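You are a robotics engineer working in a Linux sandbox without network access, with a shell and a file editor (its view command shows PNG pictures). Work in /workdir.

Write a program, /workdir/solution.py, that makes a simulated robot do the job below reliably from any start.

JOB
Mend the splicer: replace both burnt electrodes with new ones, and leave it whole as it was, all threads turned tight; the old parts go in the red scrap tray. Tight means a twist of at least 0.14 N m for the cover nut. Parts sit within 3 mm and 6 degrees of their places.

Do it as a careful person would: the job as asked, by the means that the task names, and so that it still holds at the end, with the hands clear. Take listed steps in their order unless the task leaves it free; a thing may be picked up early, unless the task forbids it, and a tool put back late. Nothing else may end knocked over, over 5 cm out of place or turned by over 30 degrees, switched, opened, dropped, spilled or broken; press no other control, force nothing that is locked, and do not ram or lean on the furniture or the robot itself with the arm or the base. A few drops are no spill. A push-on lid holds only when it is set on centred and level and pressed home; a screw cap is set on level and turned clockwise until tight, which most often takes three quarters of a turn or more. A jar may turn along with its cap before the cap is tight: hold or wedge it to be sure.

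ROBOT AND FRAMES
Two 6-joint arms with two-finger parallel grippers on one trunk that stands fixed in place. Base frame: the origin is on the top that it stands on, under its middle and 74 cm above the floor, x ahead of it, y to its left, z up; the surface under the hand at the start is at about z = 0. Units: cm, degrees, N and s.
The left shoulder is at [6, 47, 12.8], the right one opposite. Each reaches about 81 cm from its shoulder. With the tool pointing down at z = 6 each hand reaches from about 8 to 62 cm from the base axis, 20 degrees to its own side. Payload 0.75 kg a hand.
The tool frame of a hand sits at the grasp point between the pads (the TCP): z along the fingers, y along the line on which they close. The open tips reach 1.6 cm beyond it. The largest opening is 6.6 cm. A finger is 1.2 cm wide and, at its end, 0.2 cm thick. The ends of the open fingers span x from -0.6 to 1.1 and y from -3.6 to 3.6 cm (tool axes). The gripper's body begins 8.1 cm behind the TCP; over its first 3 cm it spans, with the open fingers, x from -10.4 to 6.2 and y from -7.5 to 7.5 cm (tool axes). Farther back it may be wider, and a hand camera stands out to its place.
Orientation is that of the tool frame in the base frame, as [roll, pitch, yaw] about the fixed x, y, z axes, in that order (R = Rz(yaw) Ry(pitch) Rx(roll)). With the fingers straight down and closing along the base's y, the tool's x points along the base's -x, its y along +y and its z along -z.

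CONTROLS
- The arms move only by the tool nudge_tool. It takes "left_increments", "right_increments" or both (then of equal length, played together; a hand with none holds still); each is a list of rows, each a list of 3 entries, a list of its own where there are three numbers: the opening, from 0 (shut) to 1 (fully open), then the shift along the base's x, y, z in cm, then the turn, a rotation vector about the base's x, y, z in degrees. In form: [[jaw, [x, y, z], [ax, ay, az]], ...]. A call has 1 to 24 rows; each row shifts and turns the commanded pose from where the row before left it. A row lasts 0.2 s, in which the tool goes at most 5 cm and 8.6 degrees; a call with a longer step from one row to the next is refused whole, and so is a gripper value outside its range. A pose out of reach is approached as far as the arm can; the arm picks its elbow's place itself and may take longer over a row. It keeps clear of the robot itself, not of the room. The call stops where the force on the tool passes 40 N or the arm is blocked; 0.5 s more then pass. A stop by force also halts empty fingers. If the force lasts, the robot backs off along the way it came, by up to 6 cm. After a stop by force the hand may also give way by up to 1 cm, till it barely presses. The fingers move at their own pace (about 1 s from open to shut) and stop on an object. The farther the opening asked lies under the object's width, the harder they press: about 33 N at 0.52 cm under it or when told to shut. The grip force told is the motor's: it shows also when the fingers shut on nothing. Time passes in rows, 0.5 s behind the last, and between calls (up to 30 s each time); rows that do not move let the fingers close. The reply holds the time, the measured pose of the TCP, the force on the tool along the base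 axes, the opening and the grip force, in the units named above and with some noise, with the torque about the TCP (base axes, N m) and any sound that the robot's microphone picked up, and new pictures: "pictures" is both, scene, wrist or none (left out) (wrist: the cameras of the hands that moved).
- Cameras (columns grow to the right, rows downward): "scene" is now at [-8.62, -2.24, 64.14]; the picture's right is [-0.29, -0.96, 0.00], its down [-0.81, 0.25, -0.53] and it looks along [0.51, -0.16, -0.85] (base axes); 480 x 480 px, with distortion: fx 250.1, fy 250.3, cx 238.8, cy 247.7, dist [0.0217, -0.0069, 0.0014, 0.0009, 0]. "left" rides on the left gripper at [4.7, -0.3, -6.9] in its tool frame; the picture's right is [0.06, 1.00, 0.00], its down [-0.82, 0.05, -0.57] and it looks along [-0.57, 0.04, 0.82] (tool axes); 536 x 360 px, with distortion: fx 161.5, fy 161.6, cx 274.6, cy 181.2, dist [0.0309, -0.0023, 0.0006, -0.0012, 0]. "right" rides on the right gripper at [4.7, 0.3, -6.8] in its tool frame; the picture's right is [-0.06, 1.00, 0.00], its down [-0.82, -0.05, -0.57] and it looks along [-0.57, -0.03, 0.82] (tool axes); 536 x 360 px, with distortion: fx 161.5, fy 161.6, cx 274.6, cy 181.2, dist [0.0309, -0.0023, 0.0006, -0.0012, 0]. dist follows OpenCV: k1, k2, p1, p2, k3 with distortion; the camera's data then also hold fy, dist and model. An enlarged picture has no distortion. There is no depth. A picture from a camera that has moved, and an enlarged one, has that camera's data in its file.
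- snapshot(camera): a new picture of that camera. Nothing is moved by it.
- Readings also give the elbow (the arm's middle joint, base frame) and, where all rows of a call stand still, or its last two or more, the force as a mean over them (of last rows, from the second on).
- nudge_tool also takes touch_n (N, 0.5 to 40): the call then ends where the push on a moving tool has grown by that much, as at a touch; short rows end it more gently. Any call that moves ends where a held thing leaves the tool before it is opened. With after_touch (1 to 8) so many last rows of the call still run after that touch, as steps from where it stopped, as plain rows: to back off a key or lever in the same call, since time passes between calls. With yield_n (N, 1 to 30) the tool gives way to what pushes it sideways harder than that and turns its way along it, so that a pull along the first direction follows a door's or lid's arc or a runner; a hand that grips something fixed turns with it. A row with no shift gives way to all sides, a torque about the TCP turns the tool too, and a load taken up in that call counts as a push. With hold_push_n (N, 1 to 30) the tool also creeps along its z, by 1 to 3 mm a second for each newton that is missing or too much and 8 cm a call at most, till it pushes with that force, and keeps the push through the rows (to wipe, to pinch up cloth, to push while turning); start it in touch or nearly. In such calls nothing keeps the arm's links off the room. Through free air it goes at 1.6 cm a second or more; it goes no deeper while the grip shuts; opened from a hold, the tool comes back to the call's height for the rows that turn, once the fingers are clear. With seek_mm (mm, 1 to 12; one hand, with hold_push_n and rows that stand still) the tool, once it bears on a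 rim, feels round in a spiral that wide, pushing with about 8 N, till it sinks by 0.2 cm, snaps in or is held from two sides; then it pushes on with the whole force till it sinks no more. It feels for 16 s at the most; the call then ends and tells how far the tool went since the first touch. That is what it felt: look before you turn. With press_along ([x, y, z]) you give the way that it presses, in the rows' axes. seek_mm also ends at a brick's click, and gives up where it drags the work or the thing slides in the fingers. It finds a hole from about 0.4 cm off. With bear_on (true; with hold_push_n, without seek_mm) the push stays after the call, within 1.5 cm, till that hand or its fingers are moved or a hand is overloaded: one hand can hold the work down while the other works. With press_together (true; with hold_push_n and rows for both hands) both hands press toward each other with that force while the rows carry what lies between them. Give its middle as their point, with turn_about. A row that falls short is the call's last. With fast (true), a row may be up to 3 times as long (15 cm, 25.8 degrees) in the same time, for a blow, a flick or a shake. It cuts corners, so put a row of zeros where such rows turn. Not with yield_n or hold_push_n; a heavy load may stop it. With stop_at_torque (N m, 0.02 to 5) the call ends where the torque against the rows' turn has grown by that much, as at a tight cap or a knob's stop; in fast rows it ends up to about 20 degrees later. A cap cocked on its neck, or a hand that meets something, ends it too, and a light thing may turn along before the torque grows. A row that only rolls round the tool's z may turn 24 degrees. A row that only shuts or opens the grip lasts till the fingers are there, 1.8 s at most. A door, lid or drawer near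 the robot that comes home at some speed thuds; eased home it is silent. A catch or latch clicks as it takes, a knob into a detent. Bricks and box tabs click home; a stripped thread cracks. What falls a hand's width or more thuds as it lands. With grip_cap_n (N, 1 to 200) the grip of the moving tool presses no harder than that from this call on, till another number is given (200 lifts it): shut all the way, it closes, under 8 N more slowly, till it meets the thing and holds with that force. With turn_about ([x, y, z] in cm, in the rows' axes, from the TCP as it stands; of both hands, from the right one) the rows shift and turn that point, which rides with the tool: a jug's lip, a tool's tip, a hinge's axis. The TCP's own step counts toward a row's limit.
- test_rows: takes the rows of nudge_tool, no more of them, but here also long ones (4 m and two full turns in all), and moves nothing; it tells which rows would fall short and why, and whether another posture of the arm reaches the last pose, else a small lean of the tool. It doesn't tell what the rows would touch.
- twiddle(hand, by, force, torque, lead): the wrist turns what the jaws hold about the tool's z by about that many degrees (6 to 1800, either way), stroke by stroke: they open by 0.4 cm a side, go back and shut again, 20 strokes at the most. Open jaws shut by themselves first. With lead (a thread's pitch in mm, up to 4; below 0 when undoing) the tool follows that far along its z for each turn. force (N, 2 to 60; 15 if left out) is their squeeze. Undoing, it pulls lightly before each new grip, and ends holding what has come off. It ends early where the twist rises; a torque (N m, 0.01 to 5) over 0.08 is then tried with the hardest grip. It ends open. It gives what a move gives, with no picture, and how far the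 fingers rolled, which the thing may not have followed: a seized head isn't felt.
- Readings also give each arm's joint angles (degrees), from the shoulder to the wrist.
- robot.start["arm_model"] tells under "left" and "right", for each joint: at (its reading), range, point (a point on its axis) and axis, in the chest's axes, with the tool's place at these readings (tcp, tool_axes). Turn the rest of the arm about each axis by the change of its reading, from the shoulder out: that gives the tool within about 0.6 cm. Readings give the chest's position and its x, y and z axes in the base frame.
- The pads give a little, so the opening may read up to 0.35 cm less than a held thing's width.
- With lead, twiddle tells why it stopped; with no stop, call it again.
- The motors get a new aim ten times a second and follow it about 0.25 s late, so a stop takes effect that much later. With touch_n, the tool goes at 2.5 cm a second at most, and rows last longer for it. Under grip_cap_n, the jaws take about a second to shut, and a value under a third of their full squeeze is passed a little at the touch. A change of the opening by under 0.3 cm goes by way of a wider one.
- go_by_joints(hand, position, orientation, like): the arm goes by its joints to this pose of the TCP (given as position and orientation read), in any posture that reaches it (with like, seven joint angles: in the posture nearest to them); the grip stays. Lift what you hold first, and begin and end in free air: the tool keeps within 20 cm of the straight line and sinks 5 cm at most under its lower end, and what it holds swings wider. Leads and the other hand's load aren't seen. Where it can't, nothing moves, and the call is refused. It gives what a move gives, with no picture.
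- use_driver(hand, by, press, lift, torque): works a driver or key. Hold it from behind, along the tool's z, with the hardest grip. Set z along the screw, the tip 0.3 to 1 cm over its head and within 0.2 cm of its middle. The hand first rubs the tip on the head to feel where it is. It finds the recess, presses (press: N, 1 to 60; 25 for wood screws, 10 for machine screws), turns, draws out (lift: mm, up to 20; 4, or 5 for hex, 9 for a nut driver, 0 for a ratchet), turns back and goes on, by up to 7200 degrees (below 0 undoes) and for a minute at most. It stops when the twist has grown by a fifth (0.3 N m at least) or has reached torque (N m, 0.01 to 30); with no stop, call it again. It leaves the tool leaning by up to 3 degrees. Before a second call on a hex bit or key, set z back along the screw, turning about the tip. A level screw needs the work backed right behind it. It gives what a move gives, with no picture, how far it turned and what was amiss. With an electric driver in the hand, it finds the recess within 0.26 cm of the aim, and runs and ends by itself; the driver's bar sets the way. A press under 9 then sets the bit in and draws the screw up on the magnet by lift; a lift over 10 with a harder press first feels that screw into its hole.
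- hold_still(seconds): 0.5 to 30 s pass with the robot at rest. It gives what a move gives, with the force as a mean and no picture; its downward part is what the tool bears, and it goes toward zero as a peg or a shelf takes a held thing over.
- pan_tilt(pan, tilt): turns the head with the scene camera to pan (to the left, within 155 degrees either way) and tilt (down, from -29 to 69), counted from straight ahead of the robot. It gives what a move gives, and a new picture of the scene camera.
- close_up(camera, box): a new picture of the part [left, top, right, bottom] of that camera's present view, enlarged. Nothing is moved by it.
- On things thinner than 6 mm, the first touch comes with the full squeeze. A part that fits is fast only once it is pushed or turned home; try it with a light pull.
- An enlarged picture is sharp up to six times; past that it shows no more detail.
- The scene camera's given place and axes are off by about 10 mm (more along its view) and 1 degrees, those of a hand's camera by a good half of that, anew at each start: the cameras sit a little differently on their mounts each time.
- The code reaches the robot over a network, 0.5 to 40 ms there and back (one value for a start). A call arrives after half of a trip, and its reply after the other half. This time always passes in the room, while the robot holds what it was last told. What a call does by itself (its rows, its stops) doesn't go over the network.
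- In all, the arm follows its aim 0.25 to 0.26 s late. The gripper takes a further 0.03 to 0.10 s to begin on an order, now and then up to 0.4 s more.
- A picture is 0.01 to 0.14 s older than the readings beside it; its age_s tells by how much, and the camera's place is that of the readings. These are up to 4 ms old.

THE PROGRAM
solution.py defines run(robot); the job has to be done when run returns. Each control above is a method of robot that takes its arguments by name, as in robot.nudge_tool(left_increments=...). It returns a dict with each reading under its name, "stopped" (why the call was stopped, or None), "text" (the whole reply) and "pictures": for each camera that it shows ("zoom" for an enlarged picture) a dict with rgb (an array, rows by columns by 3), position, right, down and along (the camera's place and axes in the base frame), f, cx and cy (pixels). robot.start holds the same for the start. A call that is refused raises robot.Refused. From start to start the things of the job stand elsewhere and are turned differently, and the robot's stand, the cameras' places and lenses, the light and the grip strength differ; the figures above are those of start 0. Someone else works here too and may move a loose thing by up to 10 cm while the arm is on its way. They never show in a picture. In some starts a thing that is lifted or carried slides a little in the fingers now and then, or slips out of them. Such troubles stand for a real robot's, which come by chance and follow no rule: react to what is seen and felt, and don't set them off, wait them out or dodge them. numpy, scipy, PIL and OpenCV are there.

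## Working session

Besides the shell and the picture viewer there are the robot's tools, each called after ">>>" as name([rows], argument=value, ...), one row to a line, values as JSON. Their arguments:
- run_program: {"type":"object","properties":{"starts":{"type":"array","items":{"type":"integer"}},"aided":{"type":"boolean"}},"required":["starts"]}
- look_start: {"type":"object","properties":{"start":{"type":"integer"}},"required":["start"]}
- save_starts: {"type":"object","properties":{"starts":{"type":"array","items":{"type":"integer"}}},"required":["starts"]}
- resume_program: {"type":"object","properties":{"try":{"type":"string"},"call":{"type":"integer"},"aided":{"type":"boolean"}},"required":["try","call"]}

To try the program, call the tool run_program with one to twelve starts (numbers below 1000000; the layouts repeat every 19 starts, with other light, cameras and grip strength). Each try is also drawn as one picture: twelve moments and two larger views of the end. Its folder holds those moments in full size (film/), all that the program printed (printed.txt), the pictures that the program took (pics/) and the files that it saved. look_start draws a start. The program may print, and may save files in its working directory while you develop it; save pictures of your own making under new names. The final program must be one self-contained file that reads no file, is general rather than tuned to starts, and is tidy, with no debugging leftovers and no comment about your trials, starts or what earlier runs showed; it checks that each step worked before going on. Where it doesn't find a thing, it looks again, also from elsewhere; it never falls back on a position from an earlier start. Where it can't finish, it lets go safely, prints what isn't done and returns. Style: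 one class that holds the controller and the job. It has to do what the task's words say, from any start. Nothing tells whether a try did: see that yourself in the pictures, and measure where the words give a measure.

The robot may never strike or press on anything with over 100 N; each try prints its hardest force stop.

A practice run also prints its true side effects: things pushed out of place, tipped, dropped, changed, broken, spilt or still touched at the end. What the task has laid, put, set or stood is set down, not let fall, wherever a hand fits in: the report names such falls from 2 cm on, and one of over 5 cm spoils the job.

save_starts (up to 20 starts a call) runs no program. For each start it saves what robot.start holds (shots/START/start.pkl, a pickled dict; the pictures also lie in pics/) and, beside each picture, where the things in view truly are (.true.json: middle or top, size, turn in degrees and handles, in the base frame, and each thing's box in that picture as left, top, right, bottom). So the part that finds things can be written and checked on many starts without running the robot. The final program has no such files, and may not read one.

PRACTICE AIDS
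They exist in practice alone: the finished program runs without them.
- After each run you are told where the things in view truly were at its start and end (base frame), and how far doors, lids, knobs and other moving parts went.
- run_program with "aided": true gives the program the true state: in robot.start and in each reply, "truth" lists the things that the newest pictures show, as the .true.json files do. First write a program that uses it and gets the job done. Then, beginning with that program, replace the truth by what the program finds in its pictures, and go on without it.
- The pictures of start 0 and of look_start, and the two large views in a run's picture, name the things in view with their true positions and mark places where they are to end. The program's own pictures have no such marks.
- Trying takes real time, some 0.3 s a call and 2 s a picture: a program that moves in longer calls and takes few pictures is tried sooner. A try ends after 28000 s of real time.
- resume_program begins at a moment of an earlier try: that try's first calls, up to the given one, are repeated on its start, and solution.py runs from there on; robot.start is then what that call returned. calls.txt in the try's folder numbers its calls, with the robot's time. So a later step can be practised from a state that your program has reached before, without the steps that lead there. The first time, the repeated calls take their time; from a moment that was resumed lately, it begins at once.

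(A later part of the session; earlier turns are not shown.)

```bash
cd /workdir && sed -n 341,680p src/d_job.py
```

```text
    def look(self, arm, point=None, zoom=2.0):
        """An enlarged picture round a point, from a hand's camera or (arm None) from the head's."""
        lens = arm.lens if arm else self.head
        if arm:
            lens.T = arm.T @ arm.eye
        half = lens.size / 2 / zoom
        middle = np.clip(pixels(lens, apply(arm.T, (0.3, 0, 6)) if point is None else point), half, lens.size - half)
        reply = self.listen(self.robot.close_up(camera=arm.name if arm else 'scene',
                                                box=np.r_[middle - half, middle + half].astype(int).tolist()))
        view = make_view(reply['pictures']['zoom'])
        view.T = lens.T
        if arm:
            view.fingers = placed(fingers(arm.width), arm.T)
        return view

    def setting(self, view, item, T, riders=()):
        """The solids near a thing at this pose, but for those of its riders, and the colour behind them."""
        others = [s for other in self.known() if other not in (item, self.tray, self.leaflet, *riders)
                  and apart(where(other), T) < other.radius + item.radius + 4
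                  for s in placed(other.model, where(other))]
        return others + view.fingers, RED if self.carrier_at(item, T[:3, 3]) is self.tray else MAT

    def match(self, view, item, prior, spread, loose=None):
        """Fits a thing along with all that sits on it, but for the part that may be loose. Which way up a loose nut
        stands shows by its hole, as long as the fingers are not close by."""
        riders = [other for other in self.things if other.on is item and other is not loose]
        model = looks(item, prior) + [s for other in riders for s in placed(other.model, other.T)]
        result = fit(view, model, prior, spread, item.cue.patch, *self.setting(view, item, prior, riders))
        if item in self.nuts and view.fingers and spread is not FINE and item.on not in self.arms \
                and abs(up := result.T[2, 2]) > 0.9 and apart(result.T, self.splicer.T @ item.seat) > 1:
            result.quality *= (unevenness(view, result.T @ pose(item.cue.patch * (up > 0))) < 0.05) == (up > 0)
        return result

    def track(self, view, item, spread, loose=None):
        """Updates a thing's pose from a picture; False if the picture does not confirm it."""
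        result = self.match(view, item, where(item), spread, loose)
        if result.doubt > 8:
            result = max(result, self.match(view, item, result.T, spread, loose), key=lambda found: found.quality)
        if result.quality > CONFIRMED:
            item.T = inv(where(item.on)) @ result.T
        return result.quality > CONFIRMED

    def carrier_at(self, item, place):
        """What a part at this place rests on; None for the table."""
        if item.seat is not None and place[2] > DECK_HEIGHT - 2:
            return self.splicer
        for carrier in (self.holder, self.tray):
            if carrier.T is not None and item.radius < 3 and \
                    distance(np.array([*place[:2], carrier.T[2, 3] + 0.3]), placed(carrier.bulk, carrier.T)) < 0:
                return carrier
        return None

    def over_table(self, places):
        """Those of the places that lie within the table's outline."""
        cells = np.round(places[:, :2] - self.table.places[0, 0, :2]).astype(int).clip(0, len(self.table.top) - 1)
        return places[self.table.top[cells[:, 0], cells[:, 1]]]

    def on_table(self, view, item, cue, centre, half):
        """The places on the table over which a picture may show a thing's patch, the likeliest first."""
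        places = self.over_table(blobs(view, cue, np.r_[centre[:2], cue.patch[2] - item.corners[:, 2].min()], half))
        screens = [(other.bulk, inv(view.T) @ other.T) for other in (self.leaflet, self.splicer)
                   if other is not item and other.T is not None]
        depth = apply(inv(view.T), places)[:, 2]
        return places[cast(screens, rays(view, pixels(view, places)))[0] > depth + 2] * [1, 1, 0]

    def candidates(self, view, item, cue, centre, half, leads):
        """The places round the centre at which a thing may stand, the likeliest first."""
        places = self.on_table(view, item, cue, centre, half)
        if item.T is not None:
            last = apply(where(item), cue.patch)
            last[2] = apply(where(item), item.corners)[:, 2].min() if item.on is self.splicer else 0.0
            ranks = np.r_[np.arange(len(places)), 1.5] + np.r_[np.linalg.norm(places - last, axis=1).clip(0, 14), 0]
            places = np.vstack([places, last])[np.argsort(ranks)]
        places = np.vstack([*leads, places[:14]])
        if item in self.new and self.holder.T is not None:
            grid = list(product(np.linspace(-3.6, 3.6, 7), np.linspace(-3, 3, 6), [0]))
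            places = np.vstack([places, apply(self.holder.T, grid)])
        return places[np.linalg.norm(places[:, :2] - centre[:2], axis=1) < half]

    def taken(self, item, place):
        """Whether another part is known to be at this place; in the splicer only one of the same kind counts."""
        return any(other is not item and other.seat is not None and item.seat is not None
                   and (other.on is not self.splicer or other.cue.size == item.cue.size)
                   and np.linalg.norm(place - where(other)[:3, 3]) < 1.3 for other in self.known())

    def credible(self, view, item, result, centre):
        """Whether a fit in a search round the centre shows the thing itself, and not something else that is known."""
        if result.quality < (0.76 if item in self.new + self.burnt else 0.6) or self.taken(item, result.T[:3, 3]):
            return False
        carrier = self.carrier_at(item, result.T[:3, 3])
        if item.seat is None or carrier is self.splicer:
            return True
        if carrier is self.holder:
            return item in self.new or self.carrier_at(item, centre) is carrier
        return novelty(view, looks(item, result.T), result.T, *self.setting(view, item, result.T)) > 0.35

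    def guesses(self, item, cue, place):
        """The poses in which a thing may lie at a place. It stands upright at the start, and in its seat."""
        carrier = self.carrier_at(item, place)
        floor = carrier.T[2, 3] + carrier.floor if carrier in (self.holder, self.tray) else place[2]
        in_seat = carrier is self.splicer and np.allclose(place, foot(item, carrier.T @ item.seat))
        for rest in item.rests[:1 if item.T is None or in_seat else None]:
            stance, span = standing(item, rest), item.turns if rest[2, 2] > 0.99 else 360
            patch = cue.patch if rest[2, 2] > 0.99 else apply(stance, item.corners).mean(0)
            last = carrier.T @ item.seat if in_seat else np.eye(4) if item.T is None else where(item)
            for yaw in sorted(np.arange(-span / 2, span / 2, 30), key=abs) or [0]:
                yield at(*place[:2], floor, yaw + heading(last)) @ at(*-patch[:2]) @ stance

    def find(self, arm, item, centre, half, leads=(), spread=(0.4, 0.3, 0.8, 12.0)):
        """Searches round the centre for a thing, with a hand's camera or the head's, and first at the leads; False if
        it is not seen."""
        wide, view, found = self.look(arm, centre, 1.0), None, []
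        cue = self.hood.cue if self.hood.on is item else item.cue
        if self.carrier_at(item, centre) is self.splicer and leads:
            before = self.splicer.T
            self.track(wide, self.splicer, ROUGH, item)
            leads = apply(self.splicer.T @ inv(before), leads)
        for place in self.candidates(wide, item, cue, centre, half, leads):
            if self.taken(item, place):
                continue
            if view is None or np.abs(pixels(view, place) / view.size - 0.5).max() > 0.18:
                width = wide.f * item.radius / np.linalg.norm(place - wide.T[:3, 3])
                view = self.look(arm, place, np.clip(wide.size[1] / (3.5 * width), 1.0, 2.5 if arm else 6.0))
            doubts = (0.6, 0.6, 14.0, 12.0) if place[2] > 5 else (spread[0] + cue.size / 12, *spread[1:])
            results = [self.match(view, item, prior, doubts) for prior in self.guesses(item, cue, place)]
            found += [result for result in results if self.credible(view, item, result, centre)]
            if any(result.quality > 0.85 and result.support > 12 for result in found):
                break
        if found:
            T = max(found, key=evidence).T
            if arm is None and item.seat is None:
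                T = grounded(item, T, wide.T[:3, 3])
            item.on = self.carrier_at(item, T[:3, 3])
            item.T = inv(where(item.on)) @ T
        return bool(found)

    def vantage(self, arm, point, side=None):
        """A pose in free air from which a hand's camera sees the point, at best from this side; None if there is
        none."""
        back, yaw = (grid.ravel() for grid in np.meshgrid([4, 9, 14, 20, 27], np.arange(0, 360, 20)))
        T = tips(point[0] - back * np.cos(np.radians(yaw)), point[1] - back * np.sin(np.radians(yaw)),
                 point[2] + 3 + back / 4, yaw)
        cost = self.cost(arm, T, FULL_OPENING, NO_LOAD, self.obstacles()) + back / 2
        cost += 50 * ~in_sight(point, (backed(T, HOVER) @ arm.eye)[:, :3, 3], self.obstacles())
        cost += 0 if side is None else 4 * np.cos(np.radians(yaw - side))
        return backed(T[cost.argmin()], HOVER) if cost.min() < np.inf else None

    def peer(self, point, side=None):
        """Takes the nearest hand that can get there to a vantage over the point; that arm, or None."""
        for arm in sorted(self.arms, key=lambda arm: polar(arm, point)[0]):
            goal = self.vantage(arm, point, side)
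            self.make_way(arm)
            if goal is not None and self.route(arm, goal) is not None:
                self.open(arm, FULL_OPENING)
                self.go(arm, goal)
                return arm
        return None

    def search(self, item):
        """Looks for a thing with the head's camera, and then with the hands' from one place after another."""
        self.make_way()
        if self.find(None, item, self.table.middle, 75) and item.on is not self.splicer and not self.fallen(item):
            return
        last = self.table.middle if item.T is None else where(item)[:3, 3]
        points = self.table.places[10::20, 10::20][self.table.top[10::20, 10::20]]
        points = sorted(points, key=lambda point: np.linalg.norm(point - last))[:10]
        close = [] if item.T is None else [(last + [0, 0, 1], side) for side in SIDES]
        for point, side in close + [(point + [0, 0, 12], None) for point in points]:
            arm = self.peer(point, side)
            if arm and self.find(arm, item, point, 18):
                return
        raise Setback(f'the {item.name} is nowhere to be seen')

    def survey(self, things):
        """Charts the table with the head's camera, and notes where it shows these things. A part that has not moved
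        keeps the finer pose that it had."""
        self.make_way()
        self.head = make_view(self.listen(self.robot.pan_tilt(pan=0, tilt=69))['pictures']['scene'])
        self.head.T[:3, 3] -= self.head_error
        view = self.look(None, np.zeros(3), 1.0)
        mat, places = chart(view, mat_mask(view), np.array([10.0, 0.0, 0.0]), 70, 1.0)
        top = hull_of(mat > 0.5)
        self.table = NS(places=places, top=top, middle=places[top].mean(0),
                        room=cv2.distanceTransform(np.uint8(mat > 0.3), cv2.DIST_L2, 5))
        self.leaflet.T = silhouette_fit(view, self.leaflet.model, paper_mask(view, places[top]),
                                        places[::8, ::8][top[::8, ::8]])
        for item in things:
            before = NS(on=item.on, T=item.T)
            self.find(None, item, *((self.table.middle, 75) if item.T is None else (where(item)[:3, 3], 14)))
            if item.seat is not None and not shifted(where(before), where(item)):
                item.on, item.T = before.on, before.T

    def observe(self, arm, item, spread):
        """Updates the pose of a thing before the hand, and of what it sits on. If the splicer or the tray is not where
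        it was, the hand's camera searches round that place. Returns the picture."""
        view = self.look(arm)
        root = self.splicer if self.seated(item) else item
        for other in (self.tray, self.holder, self.splicer):
            if spread is ROUGH and other is not root and other.T is not None and apart(other.T, where(item)) < 10:
                self.track(view, other, ROUGH, item)
        loose = None if spread is ROUGH or item is self.hood else item
        if not self.track(view, root, FALLEN if self.fallen(root) else spread, loose) \
                and not (spread is ROUGH and root.seat is None and self.find(arm, root, root.T[:3, 3], 13)):
            raise Setback(f'the {root.name} is not where it was')
        if root is self.splicer:
            self.level(arm, view)
        if root is not item and not self.track(view, item, (0.25, 0.2, 1.5, 3.0)):
            raise Setback(f'the {item.name} is not seen in the splicer')
        return view

    def level(self, arm, view):
        """Corrects the hand's lean by the splicer's tilt as this view showed it, since the splicer stands level."""
        change = np.cross(self.splicer.T[:3, 2], [0, 0, 1])
        correction = pose(arm.T[:3, 3], turn(change)) @ pose(-arm.T[:3, 3])
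        arm.lean = arm.lean + about(2, -polar(arm, arm.T[:3, 3])[1]) @ change
        arm.T, view.T, self.splicer.T = correction @ arm.T, correction @ view.T, correction @ self.splicer.T
        view.fingers = placed(fingers(arm.width), arm.T)

    def calibrate_eye(self, arm):
        """Finds where a hand's camera truly sits, by the fingers in its picture."""
        for width in (4.4, 3.0, 5.4):
            self.open(arm, width)
            view = self.look(arm, apply(arm.T, TIPS), 2.6)
            view.T = arm.eye
            rough = max((fit(view, fingers(width), pose(depth * view.T[:3, 2]), (0.45, 0.45, 0.4, 0.4), TIPS, [], GREY)
                         for depth in (-1.5, 0, 1.5)), key=merit)
            result = fit(view, fingers(width), pose(apply(rough.T, TIPS) - TIPS), (0.2, 0.2, 0.4, 0.4), TIPS, [], GREY)
            if result.quality > 0.75:
                arm.eye = inv(result.T) @ arm.eye
                return
        raise Setback(f'the {arm.name} camera does not show its fingers')

    def calibrate_lean(self, arm):
        """Finds how a hand truly leans, by a look at the splicer, if it can get near that."""
        top = apply(self.splicer.T, self.hood.cue.patch)
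        goal = self.vantage(arm, top - [0, 0, 1.5])
        if goal is None:
            return
        self.open(arm, FULL_OPENING)
        self.travel(arm, goal)
        if not self.find(arm, self.splicer, top, 14, spread=LOST):
            raise Setback(f'the {arm.name} camera does not show the splicer')
        for spread in ((0.5, 0.5, 3.0, 2.0), (0.3, 0.3, 1.5, 1.0)):
            view = self.look(arm, apply(self.splicer.T, (0, 0, 2)), 1.5)
            self.track(view, self.splicer, spread)
            self.level(arm, view)

    # ------------------------------------------------------------ looking for a lost part

    def glance(self, item):
        """What the head's camera shows of the table, and of the deck on a grid that rides with the splicer. With that
        go the camera's place in the splicer's frame, the part's place, and how far each cell lies from the part."""
        self.make_way()
        view = self.look(None, self.splicer.T[:3, 3], 4.5)
        view.T = inv(self.match(view, self.splicer, self.splicer.T, ROUGH).T) @ view.T
        uv = pixels(view, DECK_GRID)
        own = [(item.model, inv(view.T) @ item.T)] if item.on is self.splicer else []
        clear = np.isinf(cast(own, rays(view, uv).reshape(-1, 3))[0]).reshape(uv.shape[:2])
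        return NS(table=self.look(None, np.zeros(3), 1.0), eye=view.T[:3, 3], place=foot(item, where(item)),
                  deck=sample(features(cv2.GaussianBlur(view.rgb, (0, 0), 1.0)), uv),
                  margin=cv2.distanceTransform(np.uint8(clear), cv2.DIST_L2, 3).clip(0, 100) / 10)

    def landings(self, item, eye, points):
        """The places at which a part stands, if the eye sees it in line with one of these points."""
        solids = [s for other in self.known() if other not in (item, self.tray)
                  for s in placed(other.model, where(other))]
        places = [landing(eye, point, item.cue.patch[2] / 2, solids) for point in points]
        return list(self.over_table(np.reshape(places, (-1, 3))))

    def leads(self, item):
        """Where a part may have come to lie, by what has changed since its move began: on the deck (in the splicer's
        frame, and its seat last), and elsewhere. Near the place that it left, a change must be more than a shadow."""
        now = self.glance(item)
        then = self.outset = self.outset or now
        change = (differences(then.deck, now.deck) / np.interp(then.margin, [2, 3], [1.2, 0.3])).clip(0, 1) ** 2
        cells = DECK_GRID[peaks(cv2.GaussianBlur(change * (then.margin > 0.3), (0, 0), 5), 15, 0.25)][:4]
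        near = self.landings(item, apply(self.splicer.T, now.eye), apply(self.splicer.T, cells))
        far = self.landings(item, self.head.T[:3, 3], changes(then.table, now.table))
        inside = [apply(inv(self.splicer.T), place) for place in near if self.carrier_at(item, place) is self.splicer]
        outside = [place for place in far + near
                   if place[2] < 6 and np.linalg.norm(place - then.place) > item.radius + 1]
        return inside + [foot(item, item.seat)], spaced(outside, 3)[:5]

    def hidden(self, item):
        """A few free places on the table that the head's camera cannot see, those nearest to the part first."""
        places, solids = self.table.places[self.table.top] + [0, 0, 0.8], self.obstacles(item)
        places = places[(distance(places, solids) > 0.5) & ~in_sight(self.head.T[:3, 3], places, solids)] * [1, 1, 0]
        return spaced(places[np.argsort(np.linalg.norm(places - where(item)[:3, 3], axis=1))], 8)[:6]

    def retrieve(self, item, dropped):
        """Looks for a part with the hands' cameras: where something has changed, where it was, and where the head's
        camera cannot see; False if it is not seen. A spot at which it was twice found in vain comes last."""
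        inside, outside = self.leads(item)
        groups = (([] if dropped else [foot(item, where(item))], 13), (outside, item.radius + 3),
                  ([apply(self.splicer.T, inside[0]), self.outset.place], 13), (self.hidden(item), 7))
        spots = spaced([np.r_[place, half] for places, half in groups for place in places], 2)
        spots.sort(key=lambda spot: sum(np.linalg.norm(spot[:3] - place) < 3 for place in self.finds) > 1)
        for spot, side in product(spots, SIDES):
            place, half = spot[:3], spot[3]
            leads = list(apply(self.splicer.T, inside)) if self.carrier_at(item, place) is self.splicer else [place]
            arm = self.peer(place + [0, 0, item.cue.patch[2]], side)
            if arm and self.find(arm, item, place, half, leads, (0.8, 0.3, 0.8, 12.0)):
                self.finds.append(place)
                return True
        return False

    # ------------------------------------------------------------ picking and putting

    def pick(self, way, item):
        """Takes a part up; False if it has moved so far that another way may be better."""
        arm, grasp, before = way.arm, way.grasp, where(item)
        self.open(arm, grasp.opening)
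        self.travel(arm, backed(before @ grasp.T, HOVER))
        self.observe(arm, item, ROUGH)
        if shifted(before, where(item)) or self.pick_costs(arm, item, [grasp])[0] == np.inf:
            return False
        self.line(arm, backed(steadied(item, where(item)) @ grasp.T, NEAR))
        self.observe(arm, item, FINE)
        lying, seated = steadied(item, where(item)), self.seated(item)
        self.settle(arm, backed(lying @ grasp.T, NEAR - 0.3), within=0.12, height=0.3)
        self.misses.append(arm.T[:3, 1])
        short = self.lower(arm, lying @ grasp.T, 0.5)
        if short > 0.45:
            raise Setback(f'the fingers met something on their way to the {item.name}')
        if seated and item in self.nuts:
            self.unscrew(arm, item)
            item.T = pose(apply(inv(arm.T), where(item)[:3, 3]), inv(grasp.T)[:3, :3])
        else:
            self.settle(arm, backed(lying @ grasp.T, short if short > 0.2 else 0), within=0.1)
            self.shut(arm, item, grasp)
            item.T = inv(arm.T) @ lying @ grasp.T @ inv(grasp.held)
        rise, item.on = item.entry + 0.3 if item.on is self.splicer else 0.0, arm
        self.snapped &= item is not self.hood
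        if rise:
            self.line(arm, at(z=rise) @ arm.T, 0.3)
        self.line(arm, backed(arm.T, HOVER - rise), 0.8)
        self.check_grip(arm, item)
        self.misses.clear()
        return True
```

```bash
cd /workdir && sed -n 681,1000p src/d_job.py
```

```text
    def check_grip(self, arm, item, least=EMPTY):
        if arm.width < least:
            raise Setback(f'the {item.name} slid out of the fingers')

    def check_hold(self, arm, view, item):
        """Updates how a part lies in the fingers, where it may have slid or swung round; False if it has swung."""
        self.check_grip(arm, item)
        before = where(item)
        found = [self.match(view, item, before, (0.2, 0.25, 2.0 if item.turns else 0.7, 2.0))]
        if found[0].quality < 0.88:
            for swing, slide in product((0, -20, 20, -45, 45, -70, 70, -90, 90), (0, -0.5, 0.5)):
                change = moved(np.eye(4), TIPS - [0, 0, 0.3], np.array([0, 0, slide, 0, np.radians(swing), 0]))
                found.append(self.match(view, item, arm.T @ change @ item.T, (0.3, 0.3, 8.0, 6.0) if swing else (
                    0.3, 0.3, 2.0 if item.turns else 0.7, 6.0)))
                found[-1].doubt += 55 if swing else 8
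        best = max(found, key=evidence)
        if best.quality < CONFIRMED:
            raise Setback(f'the {item.name} is not seen in the fingers')
        item.T = inv(arm.T) @ best.T
        return angle(before[2, :3], best.T[2, :3]) < 6

    def put(self, way, item):
        """Sets a part down and lets go of it; False if it is not yet as it should be."""
        arm, carrier = way.arm, way.carrier

        def above(height):
            return at(z=height) @ where(carrier) @ way.place @ inv(item.T)

        if not (self.seat if carrier is self.splicer else self.set_down)(way, item, above):
            return False
        self.open(arm, min(max(way.grasp.opening, arm.width + 1.0), FULL_OPENING))
        self.line(arm, backed(arm.T, NEAR), 0.5)
        if carrier is self.splicer and item is not self.hood:
            self.observe(arm, item, FINE)
        self.line(arm, backed(arm.T, HOVER - NEAR))
        if carrier is not self.splicer:
            if not upright(way.place):
                self.find(arm, item, where(item)[:3, 3], 5)
            self.observe(arm, item, ROUGH)
            return item.on is carrier
        off = gap(item.seat, item.T)
        return self.snapped if item is self.hood else np.hypot(*off[:2]) < 0.26 and abs(off[2]) < 0.22 and (
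            not item.turns or np.degrees(np.linalg.norm(off[3:])) < 4.5)

    def set_down(self, way, item, above):
        """Lowers a part till it bears on the mat or the tray's floor; False if the way has to be planned anew."""
        arm, carrier = way.arm, way.carrier
        self.travel(arm, backed(above(0), HOVER))
        before = where(carrier)
        view = self.observe(arm, carrier, ROUGH) if carrier else self.look(arm)
        if not self.check_hold(arm, view, item) or apart(before, where(carrier)) > 2.5:
            return False
        if carrier:
            carrier.T = levelled(carrier.T)
            self.line(arm, above(3.0))
        self.line(arm, above(1.2))
        short = self.lower(arm, above(-1.2))
        self.check_grip(arm, item)
        if not 0.1 < short < 2.2:
            raise Setback(f'the {item.name} did not come to rest at the right height')
        item.on, item.T = carrier, inv(where(carrier)) @ steadied(item, where(item))
        return True

    def seat(self, way, item, above):
        """Fits a part into its seat; False if the way has to be planned anew."""
        arm = way.arm
        self.travel(arm, above(4.5))
        before = self.splicer.T
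        if item in self.nuts:
            self.roll(arm, self.sweep(arm, item)[0])
            way.place = at(*item.seat[:3, 3], heading(inv(self.splicer.T) @ where(item)))
        view = self.look(arm) if item is self.hood else self.observe(arm, self.splicer, ROUGH)
        if not self.check_hold(arm, view, item) or apart(before, self.splicer.T) > 2.5:
            return False
        self.line(arm, above(item.entry + 0.6))
        view = self.look(arm)
        if not self.check_hold(arm, view, item):
            self.line(arm, backed(arm.T, 3.0))
            return False
        if item is not self.hood and not self.track(view, self.splicer, FINE):
            raise Setback('the splicer is not where it was')
        (self.screw_on if item in self.nuts else self.slide_in)(arm, item, above)
        item.on, item.T = self.splicer, item.seat
        return True

    def touch_down(self, arm, item, above, rest):
        """Lowers a part onto its seat; how far above the height of its rest it meets something."""
        self.settle(arm, above(item.entry + 0.3), item.T[:3, 3], 0.06, 0.2)
        short = self.lower(arm, above(rest - 0.7), 0.32) - 0.7
        self.check_grip(arm, item)
        return short

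    def slide_in(self, arm, item, above):
        """Lowers a part into its guides, and feels about if it comes to bear on their rim."""
        short = self.touch_down(arm, item, above, 0.0)
        for x, y in WIGGLE[1:]:
            if short < 0.17 or item is self.hood and short < 0.5:
                break
            self.line(arm, pose(self.splicer.T[:3, :3] @ [0.12 * x, 0.12 * y, 0]) @ above(short - 0.25), 0.1, 0)
            if gap(above(short), arm.T)[2] < -0.1:
                self.lower(arm, above(-0.7), 0.32)
            short = gap(above(0), arm.T)[2]
        if item is self.hood and short < 0.6:
            self.press_home(arm)
        elif -0.5 < short < 0.17:
            self.relax(arm)
        else:
            raise Setback(f'the {item.name} does not go into its seat')

    def press_home(self, arm):
        """Presses the hood down, and feels about until it snaps in. The push stays on while the fingers let go."""
        rest = arm.T
        for x, y in WIGGLE:
            self.line(arm, pose(self.splicer.T[:3, :3] @ [0.2 * x, 0.2 * y, -0.9]) @ rest, 0.3, 0)
            if self.snapped:
                return

    def sight_deck(self, way):
        """Measures the splicer from where the hand will set the hood on it, since the hood will hide it then."""
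        self.open(way.arm, FULL_OPENING)
        for spread, height in ((ROUGH, HOVER), (FINE, 0.0)):
            self.travel(way.arm, backed(self.splicer.T @ way.place @ way.grasp.T, height + NEAR))
            self.observe(way.arm, self.splicer, spread)

    # ------------------------------------------------------------ the nuts

    def sweep(self, arm, nut):
        """The angles between which the hand can roll freely where it is."""
        angles = np.arange(-150, 151, 15)
        q = np.c_[np.tile(arm.q[:5], (len(angles), 1)), np.radians(angles)]
        free = clearance(arm, q, nut.grasps[0].opening, NO_LOAD, self.obstacles(self.splicer)) > 0
        now = np.degrees(arm.q[5])
        return (max([-150, *(angles[~free & (angles < now)] + 15)]), min([150, *(angles[~free & (angles > now)] - 15)]))

    def regrip(self, arm, nut, roll):
        """Lets go of a nut, rolls the hand to this angle and grips the nut again, right on its axis."""
        grasp = nut.grasps[0]
        self.relax(arm)
        self.open(arm, grasp.opening)
        self.roll(arm, roll)
        self.observe(arm, self.splicer, FINE)
        axis = apply(self.splicer.T, nut.T[:3, 3])
        self.settle(arm, at(*axis, heading(arm.T) + 180) @ grasp.T, (0, 0, TIPS[2]))
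        self.shut(arm, nut, grasp)

    def comes_off(self, arm):
        """Pulls lightly at what the hand holds; how far that lifts it, or 0 if it is fast."""
        self.relax(arm)
        height, reach = arm.T[2, 3], polar(arm, arm.T[:3, 3])[0]
        self.follow(arm, [arm.q - [0, 0.45 / reach, 0, 0, 0, 0]], 0)
        return arm.T[2, 3] - height if arm.T[2, 3] > height + 0.15 else 0.0

    def unscrew(self, arm, nut):
        """Turns a nut until a light pull lifts it."""
        (low, high), (x, y, down) = self.sweep(arm, nut), nut.seat[:3, 3]
        nut.T = at(x, y, np.clip(nut.T[2, 3], down, down + THREAD_LENGTH))
        for _ in range(3600 // max(high - low, 60)):
            self.regrip(arm, nut, high)
            self.roll(arm, low)
            self.check_grip(arm, nut, KNURL)
            nut.T = at(x, y, min(nut.T[2, 3] + THREAD_PITCH * (high - low) / 360, down + THREAD_LENGTH))
            if nut.T[2, 3] > down + 0.7 * THREAD_LENGTH and (lifted := self.comes_off(arm)):
                nut.T = at(z=lifted) @ nut.T
                return
        raise Setback(f'the {nut.name} does not come off')

    def screw_on(self, arm, nut, above):
        """Sets a nut on its stud and tightens it. Where on the camera's line of sight the nut is held shows only as
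        it touches the stud."""
        for _ in range(3):
            short = self.touch_down(arm, nut, above, THREAD_LENGTH)
            if abs(short) < 0.2:
                return self.tighten(arm, nut)
            sight = apply(nut.T, nut.cue.patch) - arm.eye[:3, 3]
            nut.T = pose(sight * short / sight[2]) @ nut.T
            self.line(arm, at(z=0.6) @ arm.T, 0.3)
        raise Setback(f'the {nut.name} does not meet its stud')

    def tighten(self, arm, nut):
        """Turns a nut down until it is tight. The fingers let go of it only once its thread is felt to hold; if they
        slide round it before it is clearly tight, they take a new grip."""
        (low, high), (x, y, down) = self.sweep(arm, nut), nut.seat[:3, 3]
        turned, idle, borne, stalled = 0.0, [], [], False
        self.follow(arm, [arm.q + np.radians([0, 0.15, 0, 0, 0, 0])], 0)
        while turned < 3000 and len(borne) < 4 and max(borne, default=0) < TIGHT + 0.025:
            if stalled or np.degrees(arm.q[5]) > high - 5:
                if nut.on is arm and self.comes_off(arm):
                    raise Setback(f'the {nut.name} does not catch its thread')
                nut.on, nut.T = self.splicer, at(x, y, down + max(THREAD_LENGTH - THREAD_PITCH * turned / 360, 0))
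                self.regrip(arm, nut, low)
            start, friction = np.degrees(arm.q[5]), np.clip(np.median(idle or [0.05]), 0.02, 0.08)
            if not stalled and self.roll(arm, min(start + 150, high), 6.5, stop_at_torque=0.1) \
                    and arm.twist < friction + 0.06:
                idle.append(arm.twist)
            elif stalled := (twist := self.snug(arm) - friction) > 0.08:
                borne.append(twist)
            turned += np.degrees(arm.q[5]) - start
            self.check_grip(arm, nut, KNURL)
        self.relax(arm)
        nut.on, nut.T = self.splicer, at(x, y, down + max(THREAD_LENGTH - THREAD_PITCH * turned / 360, 0))
        if max(borne, default=0) < TIGHT or nut.T[2, 3] > down + 0.2 * THREAD_LENGTH:
            raise Setback(f'the {nut.name} jams or does not get tight')

    def snug(self, arm):
        """Turns on in small steps, until the twist is ample or the fingers must be sliding; the highest twist."""
        twists = [0.0, arm.twist]
        while len(twists) < 14 and np.mean(twists[-2:]) < TIGHT + 0.09 and arm.aim[5] < LIMITS[1, 5]:
            self.roll(arm, np.degrees(arm.aim[5]) + 2.5)
            twists = sorted([*twists, arm.twist])
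        return np.mean(twists[-2:])

    # ------------------------------------------------------------ the job

    def recover(self, item):
        """Draws the hands back after a setback and finds everything on the table anew."""
        dropped = item.on in self.arms and item.on.width < EMPTY
        if dropped:
            item.on, item.T = None, levelled(where(item), 0.0)
        for arm in self.arms:
            if not at_home(arm):
                if item.on is not arm and arm.jaw == 0:
                    self.open(arm, min(arm.width + 1.2, FULL_OPENING))
                if reachable(solve(arm, backed(arm.T, HOVER))):
                    self.line(arm, backed(arm.T, HOVER), 0.8)
        self.survey([other for other in self.known() if other.on in (None, self.holder)
                     and other not in (item, self.leaflet)])
        if item.on not in self.arms and (item.seat is None or not self.retrieve(item, dropped)):
            self.search(item)

    def move(self, item, carrier):
        """Takes a part into the splicer, into the tray or (carrier None) onto the mat. After a setback a part that
        is still held is first put on the mat, for a new grip."""
        trouble, effort, self.misses, self.finds = None, 0, [], []
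        while effort < TRIES:
            try:
                effort += 1
                if trouble:
                    effort += 3
                    self.recover(item)
                    effort -= 3
                self.outset = self.outset or self.glance(item)
                way = self.plan(item, None if trouble and item.on in self.arms else carrier)
                trouble = None
                if item is self.hood and way.carrier is self.splicer and item.on not in (way.arm, self.splicer):
                    self.sight_deck(way)
                if (item.on is way.arm or self.pick(way, item)) and self.put(way, item):
                    self.outset = None
                    if way.carrier is carrier:
                        return
            except Setback as setback:
                trouble = setback
        raise trouble or Setback(f'the {item.name} does not stay in its place')

    def insist(self, step):
        """Takes a step that moves no part, and after a setback takes it anew."""
        for _ in range(3):
            with suppress(Setback):
                return step()
            with suppress(Setback):
                self.recover(self.splicer)
        step()

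    def prepare(self):
        """Clears the head's view, and calibrates the cameras and the hands."""
        for arm in self.arms:
            home = solve(arm, arm.home)
            self.follow(arm, joint_path([arm.q, np.r_[arm.q[0], home[1:5], arm.q[5]], home])[1:])
            self.calibrate_eye(arm)
        self.survey([])
        self.search(self.splicer)
        seen = self.splicer.T
        for arm in sorted(self.arms, key=lambda arm: -polar(arm, seen[:3, 3])[0]):
            self.calibrate_lean(arm)
        error = (seen - self.splicer.T)[:3, 3] * [1, 1, 0]
        self.head_error = error if np.linalg.norm(error) < 4 else np.zeros(3)
        self.survey([self.holder])
        for item in (self.tray, *self.new):
            self.search(item)

    def orient(self):
        """Finds out which way round the splicer stands, now that its inside shows."""
        view = self.look(self.peer(apply(self.splicer.T, (0, 0, 3))), self.splicer.T[:3, 3], 1.5)
        fits = [self.match(view, self.splicer, self.splicer.T @ at(yaw=yaw), ROUGH) for yaw in (0, 180)]
        best = max(fits, key=merit)
        if best.quality < 0.78:
            raise Setback('the inside of the splicer is not seen')
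        self.splicer.T, self.hood.seat = best.T, at(yaw=0 if best is fits[0] else 180)

    def steps(self):
        stages = [('take off', [self.hood], None), ('take off', [self.bridge, *self.nuts, *self.covers], None),
                  ('scrap', self.burnt, self.tray), ('fit', self.new, self.splicer),
                  ('put back', [*self.covers, *self.nuts, self.bridge, self.hood], self.splicer)]
        steps = [(f'{verb} the {item.name}', partial(self.move, item, carrier))
                 for verb, items, carrier in stages for item in items]
        return [('find the things', partial(self.insist, self.prepare)), steps[0],
                ('look into the splicer', partial(self.insist, self.orient)), *steps[1:]]

    def leave(self):
        """Sets down what a hand still holds and takes the hands home."""
        for arm in self.arms:
            with suppress(Setback, self.robot.Refused):
                if self.load_of(arm):
                    self.move(self.load_of(arm), None)
        with suppress(Setback, self.robot.Refused):
            self.make_way()

    def run(self):
        steps = self.steps()
        try:
            while steps:
                steps[0][1]()
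                steps.pop(0)
        except (Setback, self.robot.Refused) as trouble:
            print(f'Stopped: {trouble}. Not done: {", ".join(name for name, _ in steps)}.')
        self.leave()


def run(robot):
    SplicerRepair(robot).run()
```

```bash
cd /workdir && cat src/b_things.py
```

```text
# ---------------------------------------------------------------- the things

MAT, GREY, DARK, PLATE, BLACK = (65, 160, 115), (160, 163, 165), (62, 62, 64), (88, 88, 88), (30, 32, 30)
BLUE, BRASS, GREEN, ORANGE, RED = (55, 90, 210), (235, 190, 50), (20, 160, 50), (235, 140, 55), (200, 45, 45)
WHITE, CREAM, STEEL, BROWN, SOOT = (245, 245, 240), (190, 190, 180), (185, 185, 185), (170, 105, 70), (50, 35, 30)
DECK_HEIGHT = 10.0
THREAD_PITCH, THREAD_LENGTH = 0.1, 0.5
DOWN = np.diag([-1.0, 1.0, -1.0])
TIPS = np.array([0.3, 0.0, 1.6])
LEANS = (-42, 35)


def tips(x, y, z, yaw, lean=0.0):
    """The tool's pose with the middle between its finger tips at this place; it leans about its closing line."""
    return at(x, y, z, yaw) @ pose(R=about(1, np.radians(lean)) @ DOWN) @ pose(-TIPS)


def fingers(width):
    """Both fingers in the tool's frame, each as its end and its root."""
    end = np.array([(0.8, 0, 1.6), (0.8, 0.153, 1.6), (-0.2, 0, 1.6), (-0.2, 0.153, 1.6)])
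    root = np.array([(1.75, 0.508, -3.4), (1.75, 2.43, -3.4), (-2.03, 0.508, -3.4), (-2.03, 2.43, -3.4)])
    cut = end + 0.4 * (root - end)
    return [solid((corners + [0, width / 2, 0]) * [1, side, 1], BLACK, weight)
            for side in (-1, 1) for corners, weight in ((np.r_[end, cut], 1), (np.r_[cut, root], 0))]


def thing(name, model, colour, size, patch, turns, bulk=None, **more):
    """A thing whose pose T is given in the frame of what it is on (None for the table).

    It is found by a patch of this colour and size, and looks the same when turned by turns degrees. The hand keeps
    clear of its bulk. Its rests are the ways in which it can lie, the upright one first.
    """
    corners = np.vstack([s.points for s in model])
    bulk = bulk or [solid(corners)]
    return NS(name=name, model=model, bulk=bulk, corners=corners, turns=turns, T=None, on=None,
              radius=max(np.hypot(*s.points[:, :2].T).max() for s in bulk),
              cue=NS(colour=colour, size=size, patch=np.array(patch, float)),
              **{'rests': [np.eye(3)], 'seat': None, 'lying': model, **more})


def where(item):
    """The pose of a thing or a hand in the base frame; the table's frame is the base frame."""
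    return np.eye(4) if item is None else where(item.on) @ item.T


def looks(item, T):
    """The solids that a picture shows of a thing at this pose."""
    return item.lying if abs(T[2, 2]) < 0.7 else item.model


def foot(item, T):
    """The place under a thing's patch, if the thing stands at this pose."""
    return apply(T, item.cue.patch * [1, 1, 0])


def make_splicer():
    """The body, with its origin in the middle of the deck, the guide pins at -x and the studs at +x."""
    model = [box(7, 7, (-DECK_HEIGHT, 0), GREY, 0), box(4.9, 4.5, (0, 0.02), PLATE)]
    for s in (-1, 1):
        model += [box((s * 2.27, s * 4.6), 0.9, (0, 0.8), BLUE), box((s * 0.4, s * 1.7), 0.42, (0, 0.55), WHITE),
                  box((s * 5.25, s * 5.6), 5.2, (0, 0.47), DARK), box(5.6, (s * 4.85, s * 5.2), (0, 0.47), DARK),
                  lathe(1.8, s * 2.7, [(0.3, 0), (0.3, 2.0), (0.2, 2.22)], STEEL, 0),
                  lathe(-1.8, s * 2.7, [(0.25, 0), (0.25, 2.4), (0.15, 2.6)], STEEL, 0)]
        for a in (-1, 1):
            model += [box((a * 0.7, a * 0.9), (s * 1.6, s * 3.8), (0, 0.3), BRASS),
                      box(0.9, (s * 2.7 + a * 0.9, s * 2.7 + a * 1.1), (0, 0.3), BRASS),
                      lathe(s * 6.6, a * 6.6, [(0.85, -DECK_HEIGHT), (0.85, -0.6)], ORANGE, 0)]
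    bulk = [box(7.5, 7.5, (-DECK_HEIGHT, 0.8)), box(2.1, 3, (0, 2.6))]
    return thing('splicer', model, BLUE, 11.0, (0, 0, 0.8), 180, bulk)


def make_tray():
    rim = [(a * x, b * y) for a in (-1, 1) for b in (-1, 1) for x, y in ((6, 3.6), (5.74, 4.24), (5.1, 4.5))]
    model = [solid([(x, y, z) for x, y in rim for z in (0, 2.2)], RED)]
    walls = [box(*sides, (0, 2.4)) for s in (-1, 1) for sides in (((s * 5.4, s * 9), 8), (9, (s * 3.9, s * 8)))]
    return thing('scrap tray', model, RED, 10.0, (0, 0, 1.5), 180, [box(6, 4.5, (0, 2.6))], floor=0.4, walls=walls)


def make_holder():
    return thing('electrode holder', [box(4, 3.6, (0, 0.6), CREAM)], WHITE, 7.5, (0, 0, 0.6), 180, floor=0.6)


def make_leaflet():
    """A leaning board on two props and a foot."""
    board = [(x, y + thick, z) for x in (-21, 21) for y, z in ((-9.65, 0), (3.6, 26.5)) for thick in (0, 0.3)]
    props = [(x, y, z) for x in (-12.7, 12.7) for y, z in ((-9.3, 0), (9.0, 0), (2.5, 23.0))]
    model = [solid(board, WHITE), solid(props, WHITE), box(21, 9.65, (0, 0.3), WHITE)]
    return thing('leaflet', model, WHITE, 30.0, (0, 0, 13), 360, model)


def make_stand(arms):
    """The mast of the robot's head, and the foot plates of that and of the arms."""
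    root, plate = lathe(0, 0, [(3.6, 0), (3.6, 0.01)]).points, [lathe(0, 0, [(10.4, 0), (10.4, 1.2)])]
    return [solid(np.vstack([root, root + [-24, 0, 55]])), lathe(0, 0, [(5.8, 0), (5.8, 2.5)]),
            *(s for arm in arms for s in placed(plate, at(*arm.shoulder[:2], yaw=22.5)))]


def grasp(T, width, opening, held=None, cost=0.0, slack=0.2):
    """The tool's pose in a part's frame: T as the fingers come with this opening, and held once they have shut on
    this width, give or take the slack. The surest grasps cost nothing."""
    return NS(T=T, held=T if held is None else held, width=width, opening=opening, cost=cost, slack=slack)


def part(name, model, colour, size, patch, turns, seat, entry, grasps, holds, tipped, squeeze=200, **more):
    """A part of the splicer. Its seat is given in the splicer's frame; it meets its guides when it is entry above
    that. Holds are the places where the fingers can take it however it lies, each as a point, the axis along which
    they close and the width. Tipped lists the axes and angles by which it may have fallen over."""
    return thing(name, model, colour, size, patch, turns, seat=seat, entry=entry, grasps=grasps, holds=holds,
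                 rests=[np.eye(3)] + [about(axis, np.radians(by)) for axis, by in tipped], squeeze=squeeze, **more)


def make_hood():
    model = [box(5.2, 4.8, (0, 4.5), (85, 85, 85), 0.5), box(2.52, 0.7, (4.5, 5.75), ORANGE)]
    return part('wind hood', model, ORANGE, 2.6, (0, 0, 5.75), 180, at(), 0.6,
                [grasp(tips(0, 0, 4.68, yaw), 1.4, 3.4) for yaw in (0, 180)], [((0, 0, 5.0), 1, 1.4)], [], bulk=model)


def make_bridge():
    model = [box((-2.5, -1.1), 3.6, (0, 0.95), GREEN), box((-1.1, 0.58), 0.7, (0.2, 0.95), GREEN)]
    return part('mirror bridge', model, GREEN, 3.0, (-1.4, 0, 0.95), 360, at(z=1.7), 0.9,
                [grasp(tips(-0.96, 0, 0.18, yaw), 3.08, 4.2) for yaw in (90, -90)],
                [((-0.96, 0, 0.45), 0, 3.08), ((-0.3, 0, 0.55), 1, 1.4), ((-1.1, 0, 0.47), 2, 0.95)],
                [(1, 180), (1, -90)])


def make_nut(name, side):
    """A knurled head on a neck. It mirrors the room, so that it is bright only where it faces up; when it lies on its
    side, its flat faces show the mat."""
    model = [lathe(0, 0, [(r, low), (r, high)], (level,) * 3, weight, 16, 0.3) for r, low, high, level, weight in (
        (1.07, 1.78, 1.8, 200, 1.0), (1.07, 0.8, 1.78, 199, 0.3), (0.75, 0, 0.8, 230, 0.3))]
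    lying = [lathe(0, 0, [(r, low), (r, high)], colour, 1.0, 16, shade) for r, low, high, colour, shade in (
        (1.07, 0.8, 1.78, STEEL, 0.5), (0.45, 0.3, 0.78, STEEL, 0.5), (0.75, 0.02, 0.28, STEEL, 0.5),
        (1.02, 0.78, 1.8, MAT, 0.9), (0.7, 0, 0.3, MAT, 0.9))]
    grasps = [grasp(at(yaw=yaw) @ tips(-TIPS[0], 0, 0.72, 0), 2.13, 3.3) for yaw in range(0, 360, 90)]
    return part(name, model, WHITE, 2.0, (0, 0, 1.8), 0, at(1.8, side * 2.7, 1.7), 0.55, grasps,
                [((0, 0, 1.2), 1, 2.13), ((0, 0, 0.9), 2, 1.8)], [(1, 180), (1, 90), (1, -67), (1, -90)],
                bulk=[lathe(0, 0, [(1.15, 0), (1.15, 1.8)])], lying=lying)


def make_cover(name, side):
    model = [box((s * 0.97, s * 2.68), 1.1, (0, 1.7), BRASS) for s in (-1, 1)] + [box(0.97, 1.1, (1.3, 1.7), BRASS)]
    holds = [((x, 0, 0.85), *across) for x in (-1.8, 1.8) for across in ((1, 2.2), (2, 1.7))]
    holds.append(((0, 0, 0.85), 0, 5.31))
    return part(name, model, BRASS, 3.2, (0, 0, 1.7), 180, at(0, side * 2.7, 0, 90 - 90 * side), 2.6,
                [grasp(tips(0, 0, 0.4, yaw), 5.31, 6.6) for yaw in (90, -90)], holds, [(0, 90), (0, 180), (0, -90)])


def make_electrode(name, side, block, needle):
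    """A block with a needle toward its -y. In the splicer the fingers can only take it lengthwise, above the needle."""
    point = [(r * np.cos(a), y, 0.62 + r * np.sin(a))
             for a in np.arange(6) * np.pi / 3 for r, y in ((0.09, -0.8), (0.09, -2.05), (0.04, -2.4))]
    model = [box(0.6, 0.8, (0, 1.2), block), solid(point, needle)]
    grasps = [grasp(tips(0, 0, 0.85, yaw, lean), 1.6, 2.3, cost=(lean / 11) ** 2)
              for yaw in (0, 180) for lean in (0, -25, 25, -40)]
    return part(name, model, block, 1.5, (0, 0, 1.2), 360, at(0, side * 2.7, 0, 90 - 90 * side), 0.6, grasps,
                [((0, 0, 0.6), axis, width) for axis, width in enumerate((1.2, 1.6, 1.2))], [(0, -90)], 20,
                bulk=model)


def fits_in(item, held):
    """Whether a part that is held so can go into the splicer: that takes one of its usual grasps."""
    return any(angle(usual.T[:3, 2], held[:3, 2]) < 6 and (angle(usual.T[:3, 1], held[:3, 1]) < 8 or not item.turns)
               for usual in item.grasps)


def standing(item, R):
    """The pose in which a thing, turned by R, stands on the ground at the origin."""
    return pose((0, 0, -(item.corners @ R[2]).min()), R)


def grounded(item, T, eye):
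    """A pose slid along the line of sight from the eye, till the thing stands upright on the table."""
    sight, stance = T[:3, 3] - eye, standing(item, levelled(T)[:3, :3])
    return pose(eye + sight * (stance[2, 3] - eye[2]) / sight[2], stance[:3, :3])


def steadied(item, T):
    """A pose with its slight tilt taken out, if it is that near to one of the thing's rests."""
    up = min((rest[2] for rest in item.rests), key=lambda up: angle(up, T[2, :3]))
    if angle(up, T[2, :3]) > 5:
        return T
    return pose(T[:3, 3], turn(np.cross(T[:3, :3] @ up, [0, 0, 1])) @ T[:3, :3])


def upright(T):
    return angle(T[:3, 2], (0, 0, 1)) < 6


def stances(item, held):
    """The poses in which a hand that holds a part so can set it down, each with a cost that grows with how far from
    upright the part comes to rest, and with how far it must tip to get there. The last resort is just as it hangs."""
    yield 60, standing(item, DOWN @ held[:3, :3].T)
    for rest in item.rests:
        across, closing, along = (rest @ held[:3, :3])[2]
        lean = np.degrees(np.arctan2(across, -along))
        excess = lean - np.clip(lean, *LEANS)
        if abs(closing) < 0.4 and abs(excess) < 25:
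            R = rest @ turn(-np.radians(excess) * held[:3, 1])
            yield angle(rest[2], (0, 0, 1)) / 4 + abs(excess) / 8, standing(item, R)


def makeshifts(item, around):
    """Grasps for a loose part, however it lies; they keep the fingers clear of the part itself, of the solids around
    it and of the ground."""
    T, found = where(item), []
    own, ground = placed(item.model, T), apply(T, item.corners)[:, 2].min() if not around else 0.0
    points = wireframe(own + around, 0.3)
    points = points[np.linalg.norm(points - T[:3, 3], axis=1) < item.radius + 5]
    for middle, axis, width in item.holds:
        if abs(T[2, axis]) > 0.5:
            continue
        down = T[2, axis] * T[:3, axis] - [0, 0, 1]
        down /= np.linalg.norm(down)
        for askew, clear in product((0, -15, 15, -30, 30) if item.radius < 2.5 else (0,), (0.8, 1.5)):
            opening = min(width + clear + abs(askew) / 30, FULL_OPENING)
            jaws = fingers(opening) + fingers(width + 0.5)
            jaw_points = wireframe(jaws, 0.5)
            for closing, lean, depth in product((T[:3, axis], -T[:3, axis]), (LEANS[0], -24, -12, 0, 12, 24, LEANS[1]),
                                                (0.3, 0.0, -0.3)):
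                R = np.c_[np.cross(closing, down), closing, down] @ about(1, np.radians(lean))
                held, come = (pose(apply(T, middle) + depth * down, turn(np.radians(by) * down) @ R) @ pose(-TIPS)
                              for by in (0, askew))
                ends = apply(come, jaw_points)
                room = min(distance(apply(inv(come), points), jaws[:4] if askew else jaws).min(),
                           distance(np.vstack([ends, apply(come, HAND)]), around).min(), ends[:, 2].min() - ground)
                if room > 0.08:
                    cost = 1 + abs(askew) / 8 + abs(lean) / 12 + 3 * (0.3 - depth) + 15 * max(0.4 - room, 0)
                    found.append(grasp(inv(T) @ come, width, opening, inv(T) @ held, cost, 0.55))
    return found
```

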